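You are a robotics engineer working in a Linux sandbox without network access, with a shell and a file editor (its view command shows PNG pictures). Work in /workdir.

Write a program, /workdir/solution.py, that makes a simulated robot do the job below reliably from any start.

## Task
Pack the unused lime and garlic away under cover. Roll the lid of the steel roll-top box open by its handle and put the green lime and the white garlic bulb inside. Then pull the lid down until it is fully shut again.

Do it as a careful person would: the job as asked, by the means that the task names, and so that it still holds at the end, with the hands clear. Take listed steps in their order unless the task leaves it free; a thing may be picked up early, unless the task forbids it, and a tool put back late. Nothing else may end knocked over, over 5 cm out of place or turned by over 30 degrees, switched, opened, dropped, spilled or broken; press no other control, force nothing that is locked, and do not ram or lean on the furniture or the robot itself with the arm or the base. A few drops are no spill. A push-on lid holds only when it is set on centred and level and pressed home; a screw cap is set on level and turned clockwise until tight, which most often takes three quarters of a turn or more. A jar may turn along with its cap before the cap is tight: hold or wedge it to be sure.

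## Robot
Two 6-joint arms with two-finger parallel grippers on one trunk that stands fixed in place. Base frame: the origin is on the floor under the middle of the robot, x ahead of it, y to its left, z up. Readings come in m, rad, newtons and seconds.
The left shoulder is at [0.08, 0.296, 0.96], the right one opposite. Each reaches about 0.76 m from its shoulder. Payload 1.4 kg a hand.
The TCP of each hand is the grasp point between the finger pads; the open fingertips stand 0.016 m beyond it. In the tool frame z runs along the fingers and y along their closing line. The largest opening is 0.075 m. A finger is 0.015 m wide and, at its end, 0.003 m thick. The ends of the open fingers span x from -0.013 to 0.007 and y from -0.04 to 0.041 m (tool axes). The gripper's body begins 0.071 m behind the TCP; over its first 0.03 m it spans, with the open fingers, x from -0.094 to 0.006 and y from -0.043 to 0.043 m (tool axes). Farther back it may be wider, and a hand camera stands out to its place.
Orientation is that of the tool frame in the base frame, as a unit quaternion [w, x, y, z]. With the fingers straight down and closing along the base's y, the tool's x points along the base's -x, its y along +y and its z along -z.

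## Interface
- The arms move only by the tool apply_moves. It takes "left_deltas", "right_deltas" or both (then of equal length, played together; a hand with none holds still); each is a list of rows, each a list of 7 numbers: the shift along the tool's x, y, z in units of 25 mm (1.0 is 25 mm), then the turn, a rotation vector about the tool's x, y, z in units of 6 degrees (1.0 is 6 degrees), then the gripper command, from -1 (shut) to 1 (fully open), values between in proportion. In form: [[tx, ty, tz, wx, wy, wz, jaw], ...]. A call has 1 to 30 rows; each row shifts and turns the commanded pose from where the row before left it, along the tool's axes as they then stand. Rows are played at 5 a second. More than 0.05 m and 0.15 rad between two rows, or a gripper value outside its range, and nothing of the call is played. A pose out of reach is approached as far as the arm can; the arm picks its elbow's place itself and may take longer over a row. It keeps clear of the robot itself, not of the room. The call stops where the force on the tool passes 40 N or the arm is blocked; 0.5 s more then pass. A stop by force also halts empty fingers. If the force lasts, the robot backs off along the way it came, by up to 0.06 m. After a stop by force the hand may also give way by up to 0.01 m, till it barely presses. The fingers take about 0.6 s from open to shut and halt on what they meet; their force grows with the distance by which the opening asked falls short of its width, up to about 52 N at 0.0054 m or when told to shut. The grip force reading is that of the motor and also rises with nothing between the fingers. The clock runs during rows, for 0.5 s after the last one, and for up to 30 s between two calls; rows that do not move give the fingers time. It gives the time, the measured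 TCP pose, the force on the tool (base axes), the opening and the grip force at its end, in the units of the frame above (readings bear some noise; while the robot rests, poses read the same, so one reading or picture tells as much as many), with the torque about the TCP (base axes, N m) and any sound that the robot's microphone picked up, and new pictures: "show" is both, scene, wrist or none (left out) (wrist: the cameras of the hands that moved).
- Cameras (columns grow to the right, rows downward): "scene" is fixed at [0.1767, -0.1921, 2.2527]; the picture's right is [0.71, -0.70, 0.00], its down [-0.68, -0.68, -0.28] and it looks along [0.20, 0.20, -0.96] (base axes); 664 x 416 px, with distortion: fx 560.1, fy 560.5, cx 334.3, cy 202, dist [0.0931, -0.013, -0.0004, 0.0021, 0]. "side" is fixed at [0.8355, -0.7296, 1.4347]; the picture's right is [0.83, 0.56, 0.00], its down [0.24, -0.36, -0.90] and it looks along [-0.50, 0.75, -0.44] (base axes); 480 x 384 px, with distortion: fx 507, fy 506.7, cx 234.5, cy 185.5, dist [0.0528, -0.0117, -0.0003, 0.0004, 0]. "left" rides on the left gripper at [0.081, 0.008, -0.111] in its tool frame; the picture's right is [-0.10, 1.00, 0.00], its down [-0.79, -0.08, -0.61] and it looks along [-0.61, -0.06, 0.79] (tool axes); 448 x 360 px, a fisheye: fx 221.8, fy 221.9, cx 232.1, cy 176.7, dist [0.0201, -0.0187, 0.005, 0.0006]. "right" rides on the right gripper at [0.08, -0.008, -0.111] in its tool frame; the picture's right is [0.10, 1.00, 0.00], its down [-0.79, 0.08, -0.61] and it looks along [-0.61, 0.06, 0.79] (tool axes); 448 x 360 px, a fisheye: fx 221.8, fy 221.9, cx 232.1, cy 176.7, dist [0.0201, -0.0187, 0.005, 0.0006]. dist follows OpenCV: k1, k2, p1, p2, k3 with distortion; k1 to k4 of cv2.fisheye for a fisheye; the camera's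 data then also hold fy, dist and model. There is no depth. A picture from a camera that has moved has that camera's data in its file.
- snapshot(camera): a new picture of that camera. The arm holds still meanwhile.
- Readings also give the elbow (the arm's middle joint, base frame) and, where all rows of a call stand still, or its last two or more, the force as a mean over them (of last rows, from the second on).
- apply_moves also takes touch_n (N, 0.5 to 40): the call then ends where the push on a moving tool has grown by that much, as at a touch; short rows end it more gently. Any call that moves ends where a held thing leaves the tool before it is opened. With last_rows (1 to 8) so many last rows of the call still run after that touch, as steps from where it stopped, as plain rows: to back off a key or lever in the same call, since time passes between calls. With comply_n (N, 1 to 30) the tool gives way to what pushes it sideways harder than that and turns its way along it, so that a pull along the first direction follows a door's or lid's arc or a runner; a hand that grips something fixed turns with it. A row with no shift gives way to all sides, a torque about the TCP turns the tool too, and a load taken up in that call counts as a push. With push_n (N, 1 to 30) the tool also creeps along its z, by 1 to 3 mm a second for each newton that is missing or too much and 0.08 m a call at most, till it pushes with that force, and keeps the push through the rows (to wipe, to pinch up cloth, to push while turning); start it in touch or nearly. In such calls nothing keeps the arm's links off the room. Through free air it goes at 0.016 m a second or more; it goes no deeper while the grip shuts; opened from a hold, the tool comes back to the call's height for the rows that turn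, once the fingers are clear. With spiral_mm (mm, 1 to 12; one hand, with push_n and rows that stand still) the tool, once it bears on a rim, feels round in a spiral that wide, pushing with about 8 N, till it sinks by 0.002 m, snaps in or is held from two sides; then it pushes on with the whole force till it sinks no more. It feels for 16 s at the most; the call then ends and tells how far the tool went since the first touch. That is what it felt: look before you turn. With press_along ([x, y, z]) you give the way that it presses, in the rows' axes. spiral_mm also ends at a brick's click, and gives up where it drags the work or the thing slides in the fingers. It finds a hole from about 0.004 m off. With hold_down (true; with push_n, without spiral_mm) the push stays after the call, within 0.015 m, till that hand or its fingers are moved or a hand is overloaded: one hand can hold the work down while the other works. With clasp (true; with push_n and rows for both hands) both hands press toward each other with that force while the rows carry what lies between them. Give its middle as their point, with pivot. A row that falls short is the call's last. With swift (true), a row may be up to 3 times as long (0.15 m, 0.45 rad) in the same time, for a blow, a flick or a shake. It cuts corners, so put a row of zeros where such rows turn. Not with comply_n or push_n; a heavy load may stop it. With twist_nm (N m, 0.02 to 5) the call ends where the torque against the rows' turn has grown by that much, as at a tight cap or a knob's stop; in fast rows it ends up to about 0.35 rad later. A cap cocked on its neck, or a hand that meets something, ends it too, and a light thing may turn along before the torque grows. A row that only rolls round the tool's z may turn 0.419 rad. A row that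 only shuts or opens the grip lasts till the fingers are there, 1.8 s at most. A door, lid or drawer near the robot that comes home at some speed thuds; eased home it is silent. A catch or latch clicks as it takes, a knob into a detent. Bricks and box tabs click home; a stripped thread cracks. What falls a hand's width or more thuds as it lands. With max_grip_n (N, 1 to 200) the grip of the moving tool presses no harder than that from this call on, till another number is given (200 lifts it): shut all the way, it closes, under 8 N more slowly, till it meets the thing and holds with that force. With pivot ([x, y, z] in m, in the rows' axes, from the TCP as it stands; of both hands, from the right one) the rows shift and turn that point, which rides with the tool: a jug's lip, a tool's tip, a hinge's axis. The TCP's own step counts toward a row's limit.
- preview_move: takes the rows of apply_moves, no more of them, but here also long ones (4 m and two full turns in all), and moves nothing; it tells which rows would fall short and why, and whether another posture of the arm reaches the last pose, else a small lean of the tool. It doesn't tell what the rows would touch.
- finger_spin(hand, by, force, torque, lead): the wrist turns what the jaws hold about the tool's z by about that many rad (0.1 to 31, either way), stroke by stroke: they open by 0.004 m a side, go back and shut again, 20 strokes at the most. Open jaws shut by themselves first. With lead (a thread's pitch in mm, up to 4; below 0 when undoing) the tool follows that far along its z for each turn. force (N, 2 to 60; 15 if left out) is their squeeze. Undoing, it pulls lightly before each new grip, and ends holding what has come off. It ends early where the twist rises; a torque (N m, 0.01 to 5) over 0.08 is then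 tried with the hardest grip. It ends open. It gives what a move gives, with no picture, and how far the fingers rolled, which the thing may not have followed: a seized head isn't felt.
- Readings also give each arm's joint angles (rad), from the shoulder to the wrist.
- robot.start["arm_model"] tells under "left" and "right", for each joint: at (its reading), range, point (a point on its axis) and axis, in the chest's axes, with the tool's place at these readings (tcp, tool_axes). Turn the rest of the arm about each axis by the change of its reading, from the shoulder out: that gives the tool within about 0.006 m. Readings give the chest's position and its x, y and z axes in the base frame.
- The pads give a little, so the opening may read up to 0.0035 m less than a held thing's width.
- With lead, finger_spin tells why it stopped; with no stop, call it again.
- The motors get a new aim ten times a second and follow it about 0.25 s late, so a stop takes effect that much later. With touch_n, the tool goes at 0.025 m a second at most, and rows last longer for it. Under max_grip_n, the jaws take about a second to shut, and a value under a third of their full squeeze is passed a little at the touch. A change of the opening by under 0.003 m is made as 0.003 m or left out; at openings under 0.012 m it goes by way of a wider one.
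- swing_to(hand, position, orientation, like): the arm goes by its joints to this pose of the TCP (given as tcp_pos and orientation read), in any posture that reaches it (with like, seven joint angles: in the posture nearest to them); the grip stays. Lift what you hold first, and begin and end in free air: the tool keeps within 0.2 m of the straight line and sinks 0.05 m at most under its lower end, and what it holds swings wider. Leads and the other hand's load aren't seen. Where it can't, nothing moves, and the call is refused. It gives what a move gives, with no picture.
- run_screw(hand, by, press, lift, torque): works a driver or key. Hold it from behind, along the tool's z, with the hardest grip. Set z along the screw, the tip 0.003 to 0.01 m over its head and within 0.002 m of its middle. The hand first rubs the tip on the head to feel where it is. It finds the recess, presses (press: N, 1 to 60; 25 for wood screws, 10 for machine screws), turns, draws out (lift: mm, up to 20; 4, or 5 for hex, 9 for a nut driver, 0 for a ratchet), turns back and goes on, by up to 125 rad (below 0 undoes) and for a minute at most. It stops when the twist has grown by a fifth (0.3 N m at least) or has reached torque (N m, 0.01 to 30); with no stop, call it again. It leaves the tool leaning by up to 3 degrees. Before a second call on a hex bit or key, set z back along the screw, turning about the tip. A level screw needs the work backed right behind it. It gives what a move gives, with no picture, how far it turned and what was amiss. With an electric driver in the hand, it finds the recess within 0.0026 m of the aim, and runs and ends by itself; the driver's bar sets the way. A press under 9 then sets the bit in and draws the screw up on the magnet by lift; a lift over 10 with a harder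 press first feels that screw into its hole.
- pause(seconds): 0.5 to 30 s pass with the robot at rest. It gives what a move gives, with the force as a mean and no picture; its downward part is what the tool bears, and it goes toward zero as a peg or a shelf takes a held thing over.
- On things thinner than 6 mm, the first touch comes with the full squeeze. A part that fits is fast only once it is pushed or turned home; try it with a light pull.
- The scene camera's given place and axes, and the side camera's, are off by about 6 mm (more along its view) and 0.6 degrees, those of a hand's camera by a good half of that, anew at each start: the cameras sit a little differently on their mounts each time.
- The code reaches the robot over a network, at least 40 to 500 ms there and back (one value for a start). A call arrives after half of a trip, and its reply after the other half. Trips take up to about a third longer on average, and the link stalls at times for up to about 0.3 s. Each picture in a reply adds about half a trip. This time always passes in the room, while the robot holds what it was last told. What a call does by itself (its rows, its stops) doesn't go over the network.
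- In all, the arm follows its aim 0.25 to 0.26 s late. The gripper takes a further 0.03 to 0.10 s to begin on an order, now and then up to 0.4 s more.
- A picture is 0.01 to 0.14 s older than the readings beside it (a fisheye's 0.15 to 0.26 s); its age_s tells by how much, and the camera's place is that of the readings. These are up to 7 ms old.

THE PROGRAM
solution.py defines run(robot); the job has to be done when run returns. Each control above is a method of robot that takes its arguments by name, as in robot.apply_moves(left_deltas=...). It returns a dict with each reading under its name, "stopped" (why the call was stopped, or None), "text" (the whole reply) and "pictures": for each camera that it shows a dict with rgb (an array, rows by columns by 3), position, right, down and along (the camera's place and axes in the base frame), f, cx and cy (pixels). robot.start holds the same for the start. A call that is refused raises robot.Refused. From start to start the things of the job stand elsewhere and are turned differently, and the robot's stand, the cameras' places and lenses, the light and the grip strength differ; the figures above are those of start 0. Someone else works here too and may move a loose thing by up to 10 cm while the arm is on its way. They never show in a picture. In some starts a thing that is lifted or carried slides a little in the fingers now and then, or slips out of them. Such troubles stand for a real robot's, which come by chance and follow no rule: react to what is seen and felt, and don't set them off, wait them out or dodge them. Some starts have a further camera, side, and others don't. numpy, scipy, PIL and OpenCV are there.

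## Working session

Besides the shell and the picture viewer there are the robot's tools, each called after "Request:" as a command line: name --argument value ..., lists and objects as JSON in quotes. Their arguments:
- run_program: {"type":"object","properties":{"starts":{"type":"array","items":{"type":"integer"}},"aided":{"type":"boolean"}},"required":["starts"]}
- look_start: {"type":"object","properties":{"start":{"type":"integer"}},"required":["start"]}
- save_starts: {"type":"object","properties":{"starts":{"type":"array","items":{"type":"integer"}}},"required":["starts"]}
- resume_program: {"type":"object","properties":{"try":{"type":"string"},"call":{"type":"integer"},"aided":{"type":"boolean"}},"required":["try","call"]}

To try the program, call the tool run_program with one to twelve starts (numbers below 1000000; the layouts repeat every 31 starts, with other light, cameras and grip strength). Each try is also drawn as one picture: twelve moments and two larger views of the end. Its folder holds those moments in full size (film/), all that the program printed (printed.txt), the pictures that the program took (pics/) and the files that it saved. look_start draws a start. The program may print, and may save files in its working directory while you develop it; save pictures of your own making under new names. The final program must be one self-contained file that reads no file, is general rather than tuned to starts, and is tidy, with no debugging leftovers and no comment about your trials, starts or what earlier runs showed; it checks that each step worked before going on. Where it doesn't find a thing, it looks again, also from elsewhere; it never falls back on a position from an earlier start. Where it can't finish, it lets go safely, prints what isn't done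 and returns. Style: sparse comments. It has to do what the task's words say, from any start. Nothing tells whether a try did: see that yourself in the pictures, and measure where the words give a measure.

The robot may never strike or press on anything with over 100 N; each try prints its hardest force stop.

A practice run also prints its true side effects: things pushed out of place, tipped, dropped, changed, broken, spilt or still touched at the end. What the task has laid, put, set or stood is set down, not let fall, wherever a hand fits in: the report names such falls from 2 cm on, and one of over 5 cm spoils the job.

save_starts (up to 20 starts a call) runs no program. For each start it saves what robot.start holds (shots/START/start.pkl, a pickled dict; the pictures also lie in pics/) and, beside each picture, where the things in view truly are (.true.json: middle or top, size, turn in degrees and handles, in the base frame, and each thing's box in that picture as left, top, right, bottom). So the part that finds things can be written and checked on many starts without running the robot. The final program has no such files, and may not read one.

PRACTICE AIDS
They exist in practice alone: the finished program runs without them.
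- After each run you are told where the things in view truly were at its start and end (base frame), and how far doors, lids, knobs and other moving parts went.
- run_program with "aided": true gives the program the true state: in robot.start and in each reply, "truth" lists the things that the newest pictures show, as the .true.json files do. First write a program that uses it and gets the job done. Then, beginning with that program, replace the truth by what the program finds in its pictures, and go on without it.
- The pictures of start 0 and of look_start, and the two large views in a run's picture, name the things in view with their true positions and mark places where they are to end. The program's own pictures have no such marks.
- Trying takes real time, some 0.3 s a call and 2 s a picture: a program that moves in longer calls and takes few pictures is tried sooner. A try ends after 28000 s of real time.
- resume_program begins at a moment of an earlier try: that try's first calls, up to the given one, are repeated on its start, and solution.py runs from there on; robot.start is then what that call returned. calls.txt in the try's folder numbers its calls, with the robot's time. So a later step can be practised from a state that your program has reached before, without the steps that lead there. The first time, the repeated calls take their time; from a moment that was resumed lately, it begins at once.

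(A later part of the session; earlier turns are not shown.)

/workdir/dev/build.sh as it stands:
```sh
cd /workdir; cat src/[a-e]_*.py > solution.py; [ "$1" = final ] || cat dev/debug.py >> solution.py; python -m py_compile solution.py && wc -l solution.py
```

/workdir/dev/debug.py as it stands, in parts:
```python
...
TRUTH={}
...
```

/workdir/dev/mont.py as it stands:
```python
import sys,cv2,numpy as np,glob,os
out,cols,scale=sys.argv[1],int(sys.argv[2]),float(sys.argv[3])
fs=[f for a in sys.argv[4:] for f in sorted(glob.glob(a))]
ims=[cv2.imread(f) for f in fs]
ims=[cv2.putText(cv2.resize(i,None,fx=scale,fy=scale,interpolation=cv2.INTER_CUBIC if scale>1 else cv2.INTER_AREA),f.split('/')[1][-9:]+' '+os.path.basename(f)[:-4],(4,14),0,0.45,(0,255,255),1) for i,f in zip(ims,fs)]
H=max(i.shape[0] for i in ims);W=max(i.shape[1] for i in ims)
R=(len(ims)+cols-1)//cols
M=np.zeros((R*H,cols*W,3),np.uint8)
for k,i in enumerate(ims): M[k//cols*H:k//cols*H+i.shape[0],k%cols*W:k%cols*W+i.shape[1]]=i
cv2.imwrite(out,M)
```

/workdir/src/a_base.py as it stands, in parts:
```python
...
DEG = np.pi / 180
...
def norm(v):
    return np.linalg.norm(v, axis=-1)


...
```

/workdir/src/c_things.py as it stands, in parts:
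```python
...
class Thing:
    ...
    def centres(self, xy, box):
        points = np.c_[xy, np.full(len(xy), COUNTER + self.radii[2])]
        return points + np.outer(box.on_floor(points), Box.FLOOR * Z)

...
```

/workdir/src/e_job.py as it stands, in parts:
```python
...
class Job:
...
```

Request:
run_program --starts '[2]' --aided true

```text
start 2: the program ran to its end; ended at 416 s after 200 calls; force stops 0; side effects: none; picture: runs/008_start2/film.png
truly, at the start (base frame, m): steel roll-top box lid middle [0.565, -0.074, 1.026], turned to -0.0 degrees (shut 0.0, open 78.0); lime middle [0.424, 0.127, 0.933], turned -15.0 degrees; garlic bulb middle [0.4, -0.171, 0.936], turned 66.0 degrees; prep bowl middle [0.475, -0.37, 0.944], turned 90.0 degrees; teaspoon middle [0.595, -0.35, 0.917], turned 94.0 degrees; chopping board leaf middle [0.468, -0.669, 0.919], turned to -0.0 degrees (shut 180.0, open 0.0); top utensil unit drawer middle [0.591, -0.548, 0.779], slid to 0.0 (shut 0.0, open 0.47); left pantry cupboard door middle [0.395, 0.273, 0.51], turned to 0.0 degrees (shut 0.0, open 108.0); kitchen roll middle [0.65, 0.37, 1.025], turned 90.0 degrees; second utensil unit drawer middle [0.591, -0.548, 0.635], slid to 0.0 (shut 0.0, open 0.47)
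truly, at the end (base frame, m): steel roll-top box lid middle [0.57, -0.073, 1.026], turned to -0.0 degrees (shut 0.0, open 78.0); lime middle [0.424, 0.127, 0.933], turned -15.0 degrees; garlic bulb middle [0.4, -0.171, 0.936], turned 66.0 degrees; prep bowl middle [0.475, -0.37, 0.944], turned 90.0 degrees; chopping board leaf middle [0.468, -0.669, 0.919], turned to -0.0 degrees (shut 180.0, open 0.0); teaspoon middle [0.595, -0.35, 0.917], turned 94.0 degrees; kitchen roll middle [0.65, 0.37, 1.025], turned 90.0 degrees; top utensil unit drawer middle [0.591, -0.548, 0.779], slid to 0.0 (shut 0.0, open 0.47)
truly, parts that move: steel roll-top box lid turns from 0 (shut) to 78 (open) degrees: -0 at the start, -0 to 63.3 on the way, -0 at the end; chopping board leaf turns from 180 (shut) to 0 (open) degrees: -0 at the start, -0 to -0 on the way, -0 at the end; top utensil unit drawer slides from 0 (shut) to 470 (open) mm: 0 at the start, 0 to 0 on the way, 0 at the end; left pantry cupboard door turns from 0 (shut) to 108 (open) degrees: 0 at the start, 0 to 0 on the way, 0 at the end; second utensil unit drawer slides from 0 (shut) to 470 (open) mm: 0 at the start, 0 to 0 on the way, 0 at the end; right pantry cupboard door turns from 0 (shut) to 108 (open) degrees: 0 at the start, 0 to 0 on the way, 0 at the end
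4 dz 0 score 0.49 TRUE lid 62.9 piv [0.68, -0.075] yaw -1.1
[168 350s]   find garlic scene reach 0.02 -> [406, -172, 932] yaw 23 score 0.98 TRUE [0.4, -0.171, 0.936] yaw 66.0 tilt 3
[170]   find_box [688. -78.] yaw -1.3 dz 0 score 0.46 TRUE lid 62.9 piv [0.68, -0.075] yaw -1.1
[171 360s]   settle True [595, -91, 1139] off [-4, 1, 1] rot [-0.2 -0.   0.3] lag [-5, 0, 5]
[172 362s]   settle True [604, -91, 1134] off [-1, -1, -4] rot [-0.3  0.4 -0. ] lag [-6, -1, 1]
[173 364s]   settle True [636, -92, 1119] off [1, 0, 3] rot [ 0.3 -0.6 -0.2] lag [-5, -1, 4]
[174 368s]   grip w 0.0065 force 50.8 at [638, -91, 1118]
[174 368s]   take_handle right lid 64.0 err [-2, -6, 0]
[175 370s]   roll to 58.0 f 2.0 -> 59.4 w 0.0068 F [9.7, 3.1, 2.5]
[176 372s]   roll to 53.4 f 2.2 -> 54.5 w 0.0068 F [7.7, 3.9, 3.0]
[177 374s]   roll to 48.5 f 2.2 -> 49.1 w 0.0065 F [5.8, 3.8, 3.6]
[178 376s]   roll to 43.1 f 2.0 -> 43.0 w 0.0065 F [5.4, 2.9, 3.0]
[179 378s]   roll to 37.0 f 1.5 -> 38.0 w 0.0065 F [7.9, 3.7, 3.3]
[180 380s]   roll to 32.0 f 1.5 -> 31.4 w 0.0065 F [1.5, -0.1, -0.3]
[181 382s]   roll to 25.4 f 0.7 -> 25.1 w 0.0065 F [6.5, 3.5, -0.1]
[182 384s]   roll to 19.1 f 0.0 -> 19.1 w 0.0065 F [4.0, 1.2, -0.5]
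[183 386s]   roll to 13.1 f 0.0 -> 12.5 w 0.0061 F [5.9, 3.3, -0.1]
[184 388s]   roll to 8.4 f 0.0 -> 8.0 w 0.0061 F [5.2, 3.7, 0.5]
[185 389s]   roll to 5.3 f 0.0 -> 5.2 w 0.0061 F [5.6, 4.4, -0.3]
[186 391s]   roll to 2.7 f 0.0 -> 2.8 w 0.0061 F [6.6, 3.3, 0.6]
[187 392s]   roll to 0.3 f 0.0 -> 1.0 w 0.0061 F [5.4, 4.8, 0.5]
[188 394s]   roll to -1.5 f 0.0 -> -0.3 w 0.0061 F [5.6, 3.2, -0.1]
      ## call 189 ['heard: thud']
[189 395s]   roll to -2.8 f 0.1 -> -1.6 w 0.0061 F [5.6, 2.9, 0.6]
[190 397s]   roll to -4.1 f 0.2 -> -1.6 w 0.0061 F [5.0, 3.4, 1.9]
[191 398s]   roll to -4.1 f 1.0 -> -1.7 w 0.0061 F [3.7, 2.5, 1.7]
[192 399s]   roll to -4.2 f 1.7 -> -1.8 w 0.0061 F [2.4, 1.7, 1.7]
[193 401s]   roll to -4.3 f 2.4 -> -1.9 w 0.0061 F [4.8, 3.7, 4.1]
[197]   find_box [686.3 -77.5] yaw -1.5 dz 0 score 0.60 TRUE lid -0.0 piv [0.68, -0.075] yaw -1.1
[198 407s]   locate right True n [161, 141, 133] err [-1, -7, -2] rot [ 1.1  0.9 -1.6]
[198]   lid_support wrist expected -1.9 (0.16) best 20.0 (0.22) TRUE lid -0.0 piv [0.68, -0.075] yaw -1.1
[200]   find_box [686.3 -77.7] yaw -1.5 dz 0 score 0.59 TRUE lid -0.0 piv [0.68, -0.075] yaw -1.1
[200]   lid_support scene expected -1.9 (0.55) best -1.9 (0.55) TRUE lid -0.0 piv [0.68, -0.075] yaw -1.1
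END calls 200 time 415.4
```

```bash
cd /workdir; head -110 runs/008_start2/printed.txt | cut -c1-170
```

```text
[5]   find_box [680.5 -76.7] yaw -0.4 dz -16 score 0.58 TRUE lid -0.0 piv [0.675, -0.074] yaw -0.0
[5 12s]   find lime scene reach None -> [433, 127, 933] yaw 169 score 0.94 TRUE [0.424, 0.127, 0.933] yaw -15.0 tilt 0
[5 12s]   find garlic scene reach None -> [406, -172, 932] yaw 0 score 0.97 TRUE [0.4, -0.171, 0.936] yaw 66.0 tilt 3
[5 12s]   survey bowls [[480, -370]]
[7 21s]   locate right True n [171, 143, 134] err [-2, -6, -3] rot [ 1.1  0.3 -1.6]
[8]   find_box [680.5 -76.7] yaw -0.4 dz 0 score 0.59 TRUE lid -0.0 piv [0.675, -0.074] yaw -0.0
[10 26s]   settle True [448, -90, 995] off [0, 0, 0] rot [ 0.2 -0.3 -0.1] lag [-1, 0, 6]
[11 26s]   locate right True n [110, 96, 99] err [-3, -7, -1] rot [ 1.6 -0.2 -1.6]
[13 29s]   settle True [455, -90, 987] off [0, 1, -1] rot [0.1 0.2 0.1] lag [-2, 0, 0]
[14 31s]   settle True [479, -90, 963] off [-1, -1, 2] rot [-0.1 -0.1 -0.4] lag [-2, -1, 3]
[15 35s]   grip w 0.0072 force 45.1 at [478, -91, 962]
[15 35s]   take_handle right lid -0.0 err [-2, -6, 0]
[16 37s]   roll to 6.0 f 2.0 -> 2.8 w 0.0072 F [-2.5, -1.9, -5.9]
[17 39s]   roll to 8.8 f 3.1 -> 6.7 w 0.0072 F [-2.8, -0.9, -6.4]
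[18 41s]   roll to 12.7 f 3.6 -> 11.1 w 0.0072 F [-4.4, -3.4, -6.1]
[19 43s]   roll to 17.1 f 3.9 -> 15.2 w 0.0072 F [-5.3, -3.6, -6.5]
[20 45s]   roll to 21.2 f 4.4 -> 20.2 w 0.0072 F [-5.0, -4.0, -7.4]
[21 47s]   roll to 26.2 f 4.4 -> 26.5 w 0.0072 F [-4.7, -3.3, -6.4]
[22 49s]   roll to 32.5 f 3.8 -> 32.4 w 0.0072 F [-5.0, -3.9, -6.9]
[23 50s]   roll to 38.4 f 3.3 -> 38.3 w 0.0072 F [-6.1, -4.0, -5.9]
[24 52s]   roll to 44.3 f 2.9 -> 43.3 w 0.0072 F [-7.5, -4.1, -7.5]
[25 54s]   roll to 49.3 f 2.9 -> 47.6 w 0.0072 F [-2.7, -1.5, -2.2]
[26 56s]   roll to 53.6 f 3.2 -> 52.4 w 0.0072 F [-5.8, -3.3, -4.4]
[27]   find_box [682.5 -77. ] yaw -0.4 dz 0 score 0.45 TRUE lid 51.8 piv [0.675, -0.074] yaw -0.0
[28 58s]   roll to 54.9 f 3.3 -> 54.7 w 0.0072 F [-0.5, 0.8, -0.1]
[29]   find_box [681.8 -76.7] yaw -0.2 dz 0 score 0.43 TRUE lid 54.5 piv [0.675, -0.074] yaw -0.0
[30 60s]   roll to 57.8 f 2.9 -> 56.7 w 0.0072 F [-7.2, -3.7, -4.9]
[31]   find_box [681.5 -76.5] yaw -0.1 dz 0 score 0.46 TRUE lid 56.1 piv [0.675, -0.074] yaw -0.0
[32 63s]   roll to 59.7 f 3.0 -> 58.6 w 0.0072 F [-3.8, -0.9, -1.2]
[33]   find_box [682.8 -76.7] yaw 0.0 dz 0 score 0.43 TRUE lid 58.0 piv [0.675, -0.074] yaw -0.0
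[34 65s]   roll to 61.3 f 3.1 -> 60.9 w 0.0068 F [-4.8, -1.7, -2.8]
[35]   find_box [682.5 -77. ] yaw -0.3 dz 0 score 0.45 TRUE lid 60.6 piv [0.675, -0.074] yaw -0.0
[36 67s]   roll to 64.0 f 2.8 -> 63.3 w 0.0068 F [-5.3, -2.4, -2.0]
[37]   find_box [682.5 -77. ] yaw -0.4 dz 0 score 0.46 TRUE lid 62.8 piv [0.675, -0.074] yaw -0.0
[38 70s]   roll to 66.3 f 2.6 -> 64.1 w 0.0068 F [-1.9, 1.4, 1.6]
[39]   find_box [685.3 -77.2] yaw -0.8 dz 0 score 0.47 TRUE lid 62.8 piv [0.678, -0.074] yaw -0.6
[40 72s]   roll to 66.4 f 3.2 -> 64.3 w 0.0068 F [-7.4, -2.3, -1.3]
[41]   find_box [687.8 -78. ] yaw -1.4 dz 0 score 0.47 TRUE lid 62.9 piv [0.68, -0.075] yaw -1.1
[43]   find_box [688. -78.] yaw -1.4 dz 0 score 0.47 TRUE lid 62.9 piv [0.68, -0.075] yaw -1.1
[48]   find_box [688.5 -78. ] yaw -1.4 dz 0 score 0.49 TRUE lid 62.9 piv [0.68, -0.075] yaw -1.1
[48]   lid_support scene expected 63.3 (0.40) best 64.0 (0.52) TRUE lid 62.9 piv [0.68, -0.075] yaw -1.1
[48 88s] pick right garlic h20 p48
[50 96s]   settle True [356, -190, 1018] off [-1, 0, 3] rot [ 0.3 -0.1 -0.1] lag [-1, 0, 3]
[51 96s]   locate right True n [287, 260, 254] err [-3, 0, 1] rot [ 1.2  0.7 -2. ]
[51 96s]   find garlic wrist reach 0.03 -> [400, -174, 932] yaw 43 score 0.62 TRUE [0.4, -0.171, 0.936] yaw 66.0 tilt 3
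[52 99s]   settle True [364, -188, 975] off [0, 1, 0] rot [-0.1  0.1 -0.1] lag [-1, 1, 3]
[53 99s]   locate right True n [194, 185, 174] err [-3, 0, 0] rot [ 1.3  0.7 -1.5]
[53 99s]   find garlic wrist reach 0.03 -> [411, -169, 932] yaw -63 score 0.38 TRUE [0.4, -0.171, 0.936] yaw 66.0 tilt 3
[53 99s]   pick False
[56 105s]   find garlic wrist reach 0.05 -> [399, -176, 932] yaw -11 score 0.59 TRUE [0.4, -0.171, 0.936] yaw 66.0 tilt 3
[58]   find_box [688.5 -78. ] yaw -1.4 dz 0 score 0.49 TRUE lid 62.9 piv [0.68, -0.075] yaw -1.1
[58 110s]   find garlic scene reach 0.02 -> [406, -172, 932] yaw 23 score 0.97 TRUE [0.4, -0.171, 0.936] yaw 66.0 tilt 3
[58 110s] pick right garlic h20 p48
[60 118s]   settle True [356, -190, 1018] off [-1, -1, -2] rot [ 0.1  0.2 -0.1] lag [-2, 0, 1]
[61 118s]   locate right True n [293, 268, 266] err [-4, -1, 1] rot [ 1.2  0.7 -1.9]
[61 118s]   find garlic wrist reach 0.03 -> [400, -175, 932] yaw -80 score 0.65 TRUE [0.4, -0.171, 0.936] yaw 66.0 tilt 3
[62 120s]   settle True [364, -188, 975] off [1, 0, 2] rot [ 0.1 -0.6 -0.2] lag [-1, 0, 4]
[63 120s]   locate right True n [198, 195, 184] err [-3, -1, 1] rot [ 1.3  0.7 -1.7]
[63 120s]   find garlic wrist reach 0.03 -> [408, -171, 932] yaw -17 score 0.42 TRUE [0.4, -0.171, 0.936] yaw 66.0 tilt 3
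[63 120s]   pick False
[66 126s]   find garlic wrist reach 0.05 -> [398, -176, 932] yaw 34 score 0.56 TRUE [0.4, -0.171, 0.936] yaw 66.0 tilt 3
[68]   find_box [688.5 -78. ] yaw -1.4 dz 0 score 0.49 TRUE lid 62.9 piv [0.68, -0.075] yaw -1.1
[68 132s]   find garlic scene reach 0.02 -> [406, -172, 932] yaw 23 score 0.98 TRUE [0.4, -0.171, 0.936] yaw 66.0 tilt 3
[68 132s] pick right garlic h20 p48
[70 139s]   settle True [356, -190, 1018] off [-1, -1, -2] rot [-0.1  0.4  0.3] lag [-2, -1, 1]
[71 139s]   locate right True n [292, 265, 267] err [-3, -1, 1] rot [ 1.2  0.7 -1.9]
[71 139s]   find garlic wrist reach 0.03 -> [398, -176, 932] yaw -66 score 0.54 TRUE [0.4, -0.171, 0.936] yaw 66.0 tilt 3
[72 142s]   settle True [363, -189, 975] off [1, 2, 2] rot [-0.  -0.   0.1] lag [-1, 1, 3]
[73 142s]   locate right True n [195, 193, 180] err [-3, -1, 0] rot [ 1.3  0.7 -1.6]
[73 142s]   find garlic wrist reach 0.03 -> [411, -170, 932] yaw -49 score 0.36 TRUE [0.4, -0.171, 0.936] yaw 66.0 tilt 3
[73 142s]   pick False
[76 148s]   find garlic wrist reach 0.05 -> [399, -177, 932] yaw -57 score 0.54 TRUE [0.4, -0.171, 0.936] yaw 66.0 tilt 3
[78]   find_box [688.5 -78. ] yaw -1.4 dz 0 score 0.49 TRUE lid 62.9 piv [0.68, -0.075] yaw -1.1
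[78 154s]   find garlic scene reach 0.02 -> [406, -172, 932] yaw -20 score 0.98 TRUE [0.4, -0.171, 0.936] yaw 66.0 tilt 3
[78 154s] pick right garlic h20 p48
[80 161s]   settle True [356, -190, 1018] off [-1, -1, 0] rot [ 0.1  0.  -0.1] lag [-2, 0, 2]
[81 161s]   locate right True n [290, 268, 265] err [-3, -1, 1] rot [ 1.2  0.7 -1.9]
[81 161s]   find garlic wrist reach 0.03 -> [399, -175, 932] yaw -6 score 0.57 TRUE [0.4, -0.171, 0.936] yaw 66.0 tilt 3
[82 164s]   settle True [363, -189, 975] off [0, 0, 1] rot [-0.1 -0.2 -0.1] lag [-2, 1, 3]
[83 164s]   locate right True n [195, 188, 175] err [-3, -1, 1] rot [ 1.3  0.7 -1.7]
[83 164s]   find garlic wrist reach 0.03 -> [412, -168, 932] yaw 86 score 0.39 TRUE [0.4, -0.171, 0.936] yaw 66.0 tilt 3
[83 164s]   pick False
[86 170s]   find garlic wrist reach 0.05 -> [399, -176, 932] yaw -43 score 0.55 TRUE [0.4, -0.171, 0.936] yaw 66.0 tilt 3
[88]   find_box [688.5 -78. ] yaw -1.4 dz 0 score 0.49 TRUE lid 62.9 piv [0.68, -0.075] yaw -1.1
[88 175s]   find garlic scene reach 0.02 -> [406, -172, 932] yaw 0 score 0.97 TRUE [0.4, -0.171, 0.936] yaw 66.0 tilt 3
[88 175s] pick right garlic h20 p48
[90 183s]   settle True [356, -190, 1018] off [-1, 0, 0] rot [0.  0.1 0.1] lag [-3, 0, 3]
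[91 183s]   locate right True n [292, 266, 265] err [-3, -1, 1] rot [ 1.2  0.7 -1.9]
[91 183s]   find garlic wrist reach 0.03 -> [399, -175, 932] yaw -6 score 0.61 TRUE [0.4, -0.171, 0.936] yaw 66.0 tilt 3
[92 186s]   settle True [364, -189, 975] off [1, 1, 0] rot [-0.1  0.1 -0.1] lag [-2, 1, 3]
[93 186s]   locate right True n [190, 183, 173] err [-3, 0, 0] rot [ 1.3  0.8 -1.5]
[93 186s]   find garlic wrist reach 0.03 -> [411, -170, 932] yaw -72 score 0.39 TRUE [0.4, -0.171, 0.936] yaw 66.0 tilt 3
[93 186s]   pick False
[96 192s]   find garlic wrist reach 0.05 -> [399, -176, 932] yaw -29 score 0.60 TRUE [0.4, -0.171, 0.936] yaw 66.0 tilt 3
[98]   find_box [688.5 -78. ] yaw -1.4 dz 0 score 0.49 TRUE lid 62.9 piv [0.68, -0.075] yaw -1.1
[98 197s]   find garlic scene reach 0.02 -> [406, -172, 932] yaw 23 score 0.98 TRUE [0.4, -0.171, 0.936] yaw 66.0 tilt 3
[98 197s] pick right garlic h20 p48
[100 205s]   settle True [356, -190, 1018] off [-1, -1, -1] rot [0.2 0.  0. ] lag [-3, 0, 2]
[101 205s]   locate right True n [292, 273, 264] err [-4, -1, 1] rot [ 1.2  0.8 -1.9]
[101 205s]   find garlic wrist reach 0.03 -> [399, -175, 932] yaw -11 score 0.56 TRUE [0.4, -0.171, 0.936] yaw 66.0 tilt 3
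[102 208s]   settle True [363, -189, 975] off [0, 0, 2] rot [-0.1 -0.2  0.1] lag [-3, 0, 4]
[103 208s]   locate right True n [195, 195, 181] err [-3, 0, 0] rot [ 1.3  0.7 -1.6]
[103 208s]   find garlic wrist reach 0.03 -> [408, -171, 932] yaw -92 score 0.43 TRUE [0.4, -0.171, 0.936] yaw 66.0 tilt 3
[103 208s]   pick False
[106 214s]   find garlic wrist reach 0.05 -> [399, -176, 932] yaw 3 score 0.57 TRUE [0.4, -0.171, 0.936] yaw 66.0 tilt 3
[108]   find_box [688.5 -78. ] yaw -1.4 dz 0 score 0.49 TRUE lid 62.9 piv [0.68, -0.075] yaw -1.1
[108 219s]   find garlic scene reach 0.02 -> [406, -172, 932] yaw 0 score 0.97 TRUE [0.4, -0.171, 0.936] yaw 66.0 tilt 3
[108 219s] pick right garlic h20 p48
[110 227s]   settle True [356, -190, 1018] off [-1, 0, 1] rot [ 0.1 -0.  -0.2] lag [-3, 0, 5]
[111 227s]   locate right True n [288, 269, 265] err [-4, 0, 1] rot [ 1.3  0.7 -1.8]
```

```bash
cd /workdir; ls runs/008_start2/pics | grep png | head -40 | tr '\n' ' '; python dev/mont.py dev/m1.png 3 1.2 runs/008_start2/pics/{051,053,056,198}_right.png runs/008_start2/pics/{005,048}_scene.png
```

```text
000_left.png 000_right.png 000_scene.png 000_side.png 007_scene.png 010_right.png 011_scene.png 014_right.png 035_scene.png 037_scene.png 039_scene.png 041_scene.png 043_scene.png 045_scene.png 047_scene.png 049_scene.png 051_scene.png 058_scene.png 062_right.png 064_right.png 068_right.png 071_scene.png 075_right.png 077_right.png 081_right.png 084_scene.png 088_right.png 090_right.png 094_right.png 096_scene.png 099_right.png 102_right.png 105_right.png 108_scene.png 111_right.png 114_right.png 117_right.png 120_scene.png 123_right.png 126_right.png Traceback (most recent call last):
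  File "/workdir/dev/mont.py", line 6, in <module>
    H=max(i.shape[0] for i in ims);W=max(i.shape[1] for i in ims)
ValueError: max() iterable argument is empty
```

View /workdir/dev/m1.png

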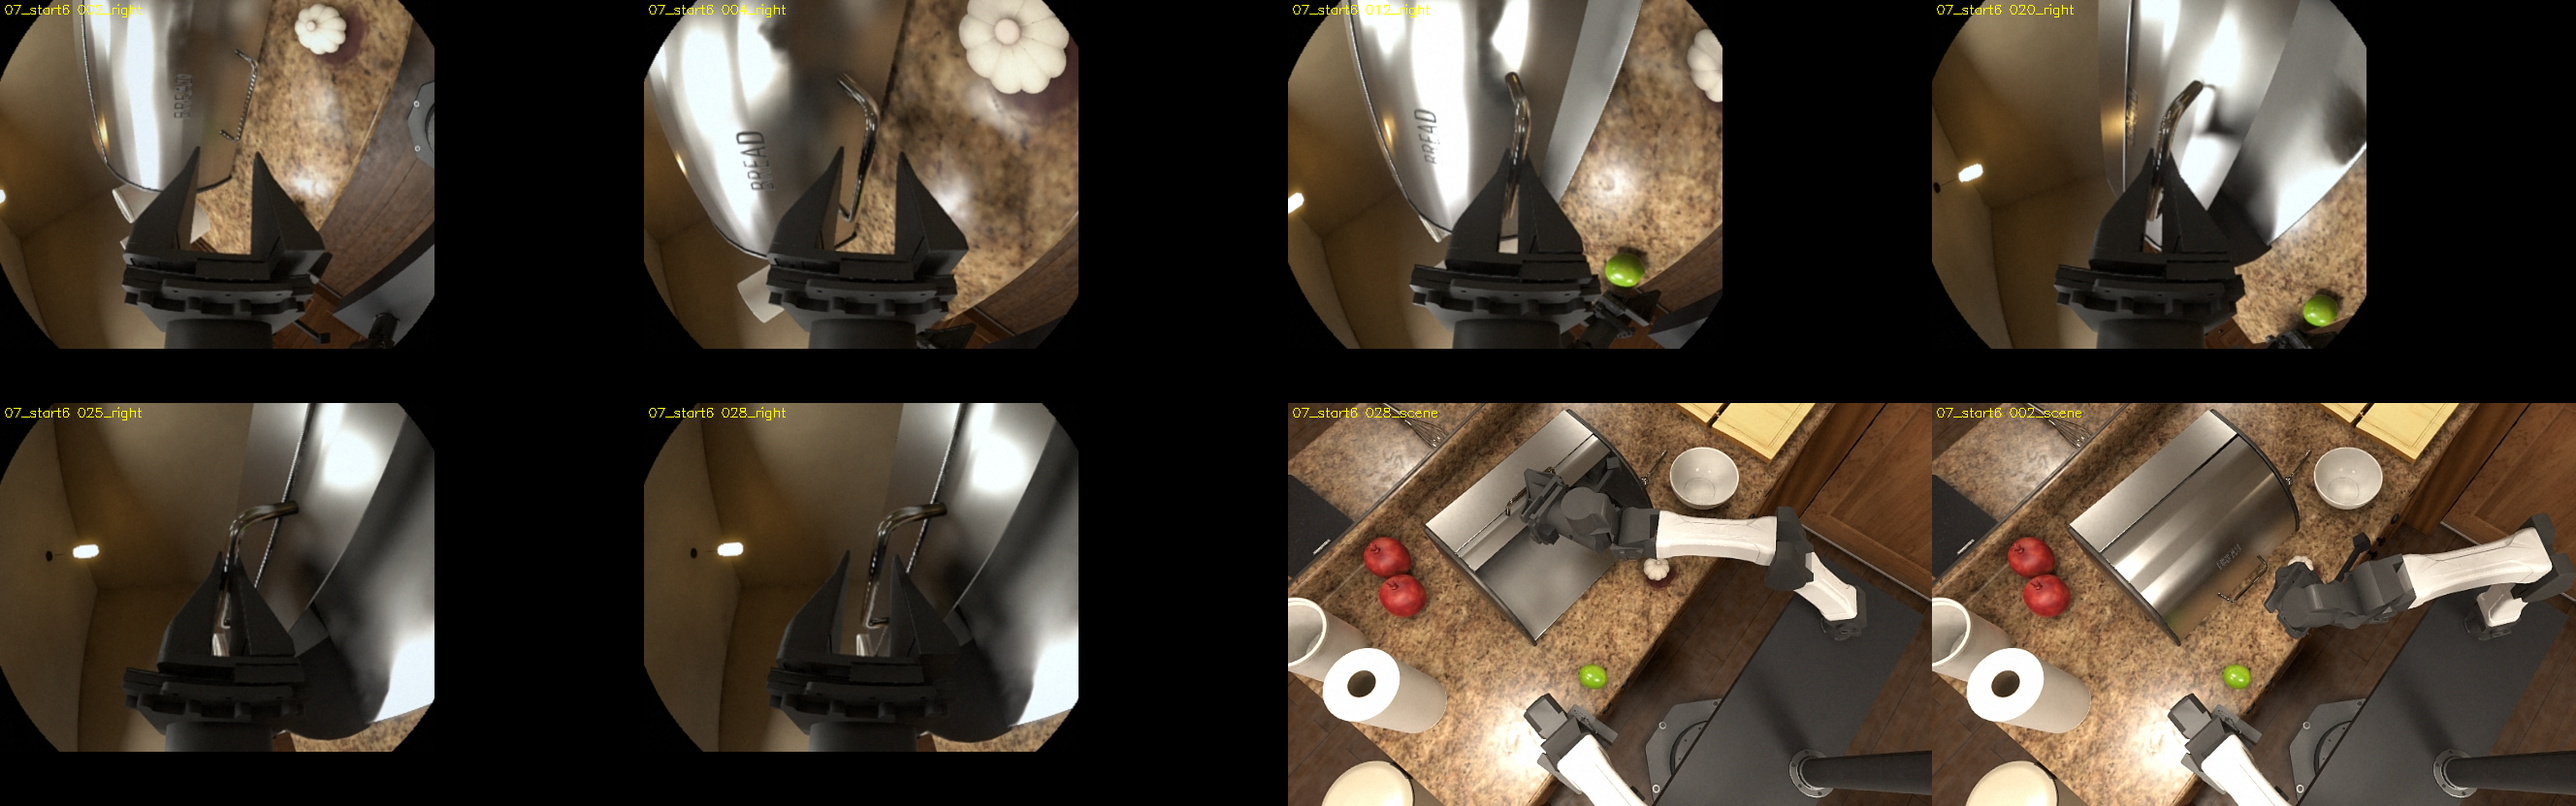

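```bash
cd /workdir; ls runs/008_start2/pics | grep png | tail -5 | tr '\n' ' '; python dev/mont.py dev/m1.png 3 1.2 runs/008_start2/pics/{062,064,068}_right.png $(ls runs/008_start2/pics/*_right.png | tail -1) runs/008_start2/pics/{007,058}_scene.png
```

```text
198_scene.png 200_scene.png 229_scene.png 230_right.png 232_scene.png 
```

View /workdir/dev/m1.png

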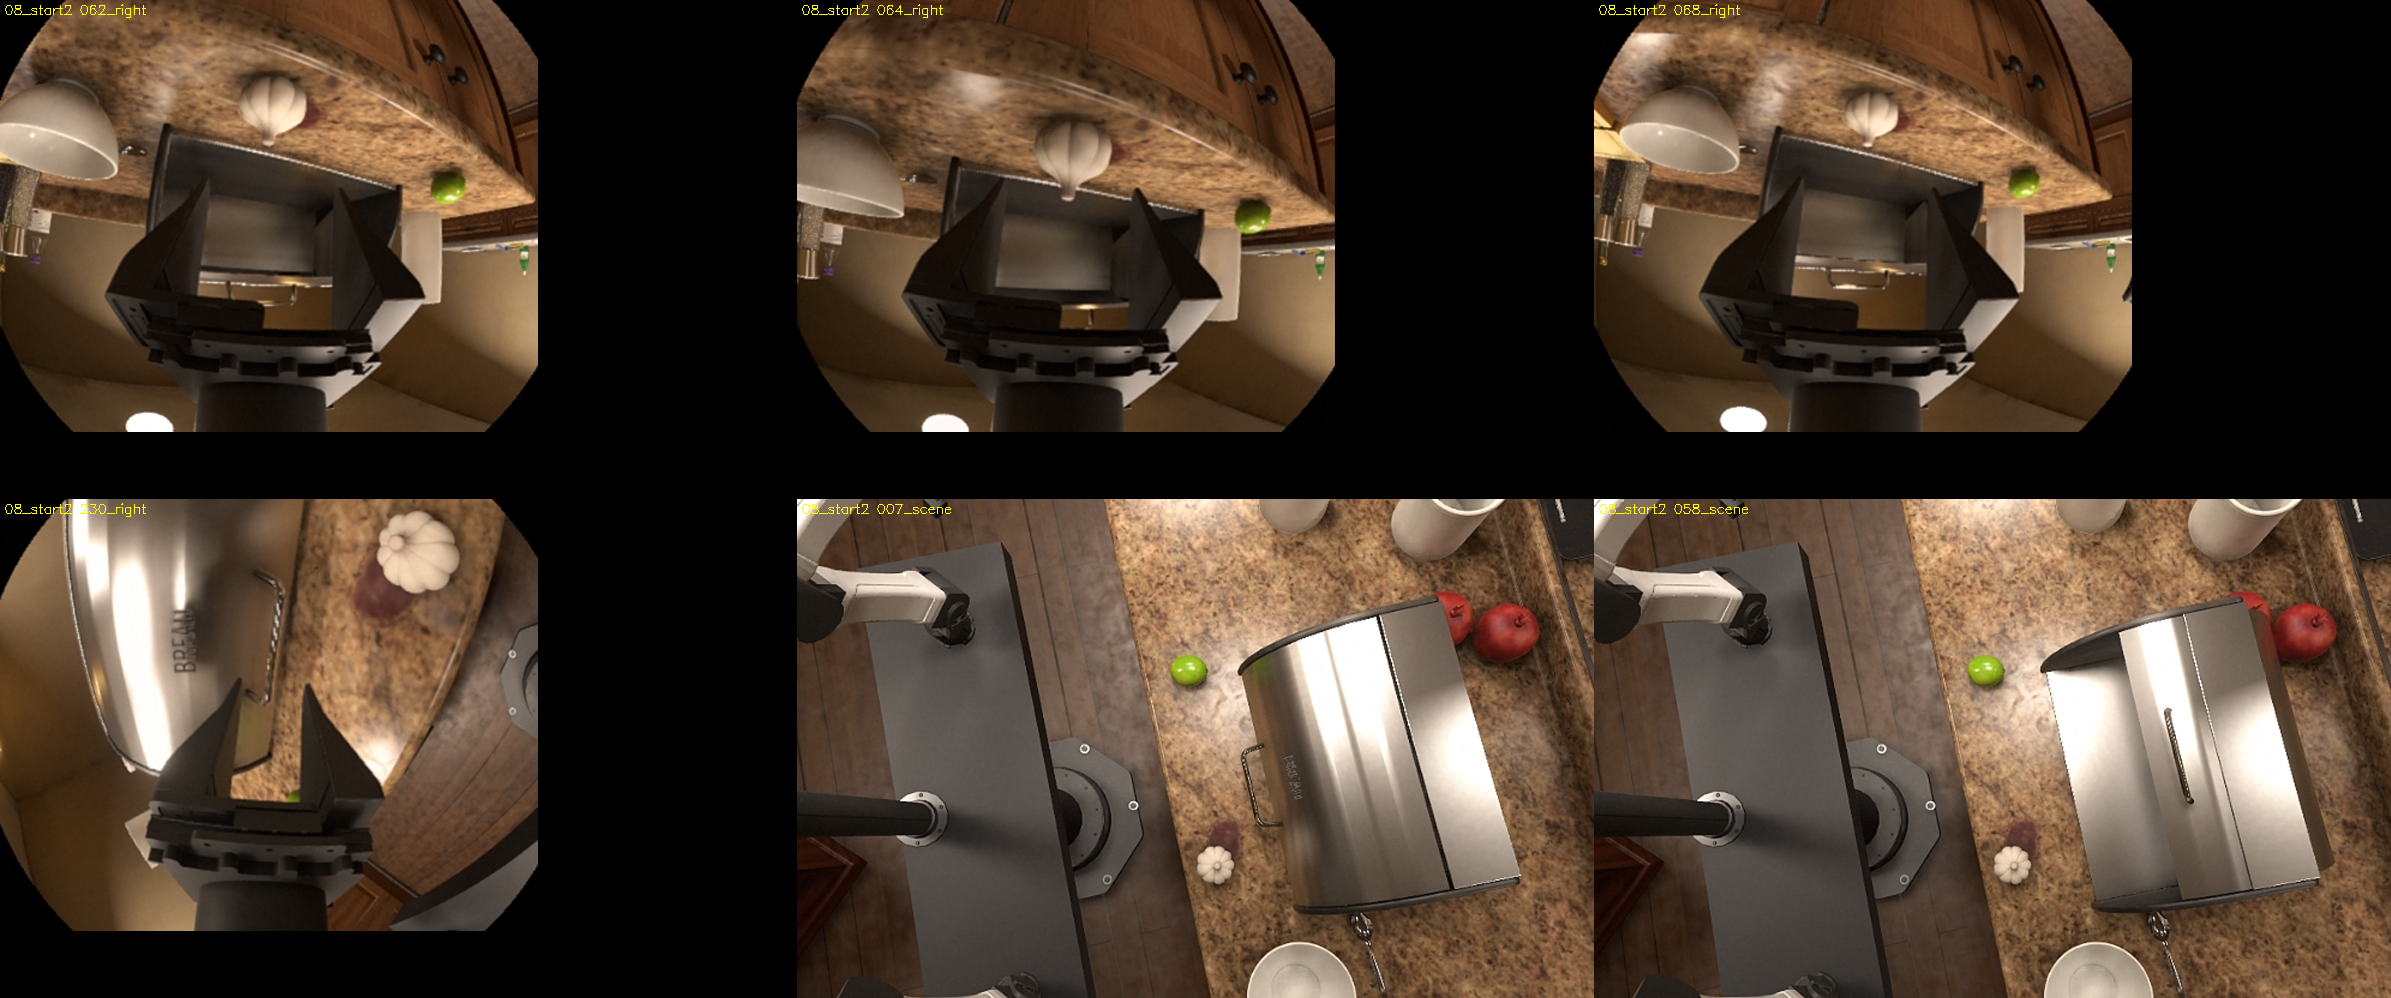

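```bash
cd /workdir; cat >> dev/debug.py <<'E'
import pickle as _pk
DUMP=[]
def keepview(v):
    return dict(rgb=v.rgb.astype(np.uint8),origin=v.origin.copy(),axes=v.axes,focal=v.focal,centre=v.centre,dist=v.dist,fisheye=v.fisheye,free=v.free>0.5)
_spot=Job.spot
def spot(s,t,v,reach=None):
    prev=None if t.pos is None else t.pos.copy()
    o=_spot(s,t,v,reach)
    T=TRUTH.get('lime' if t.name=='lime' else 'garlic bulb'); L=TRUTH.get('steel roll-top box lid')
    true=None
    if T and L:
        if not hasattr(s,'off'): s.off=s.box.origin[:2]-L['pivot'][:2]
        true=t.centres((np.array(T['centre'][:2])+s.off)[None],s.box)[0]
    DUMP.append(dict(kind='spot',name=t.name,view=keepview(v),box=(s.box.pose,s.box.lid),prev=prev,reach=reach,true=true,T=T,n=PX.n,found=t.pos if o else None))
    if CHEAT and true is not None:
        if reach is None or norm(true-prev)<reach+0.01: t.pos=true; t.yaw=T['yaw']*DEG; return True
        t.pos=prev; return False
    return o
Job.spot=spot
_wl=Job.watch_lid
def watch_lid(s,v):
    DUMP.append(dict(kind='lid',view=keepview(v),box=(s.box.pose,s.box.lid),T=TRUTH.get('steel roll-top box lid'),n=PX.n)); return _wl(s,v)
Job.watch_lid=watch_lid
_run2=run
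def run(robot):
    _run2(robot); _pk.dump(DUMP,open('dump.pkl','wb'))
CHEAT=True
E
sh dev/build.sh
```

```text
1136 solution.py
```

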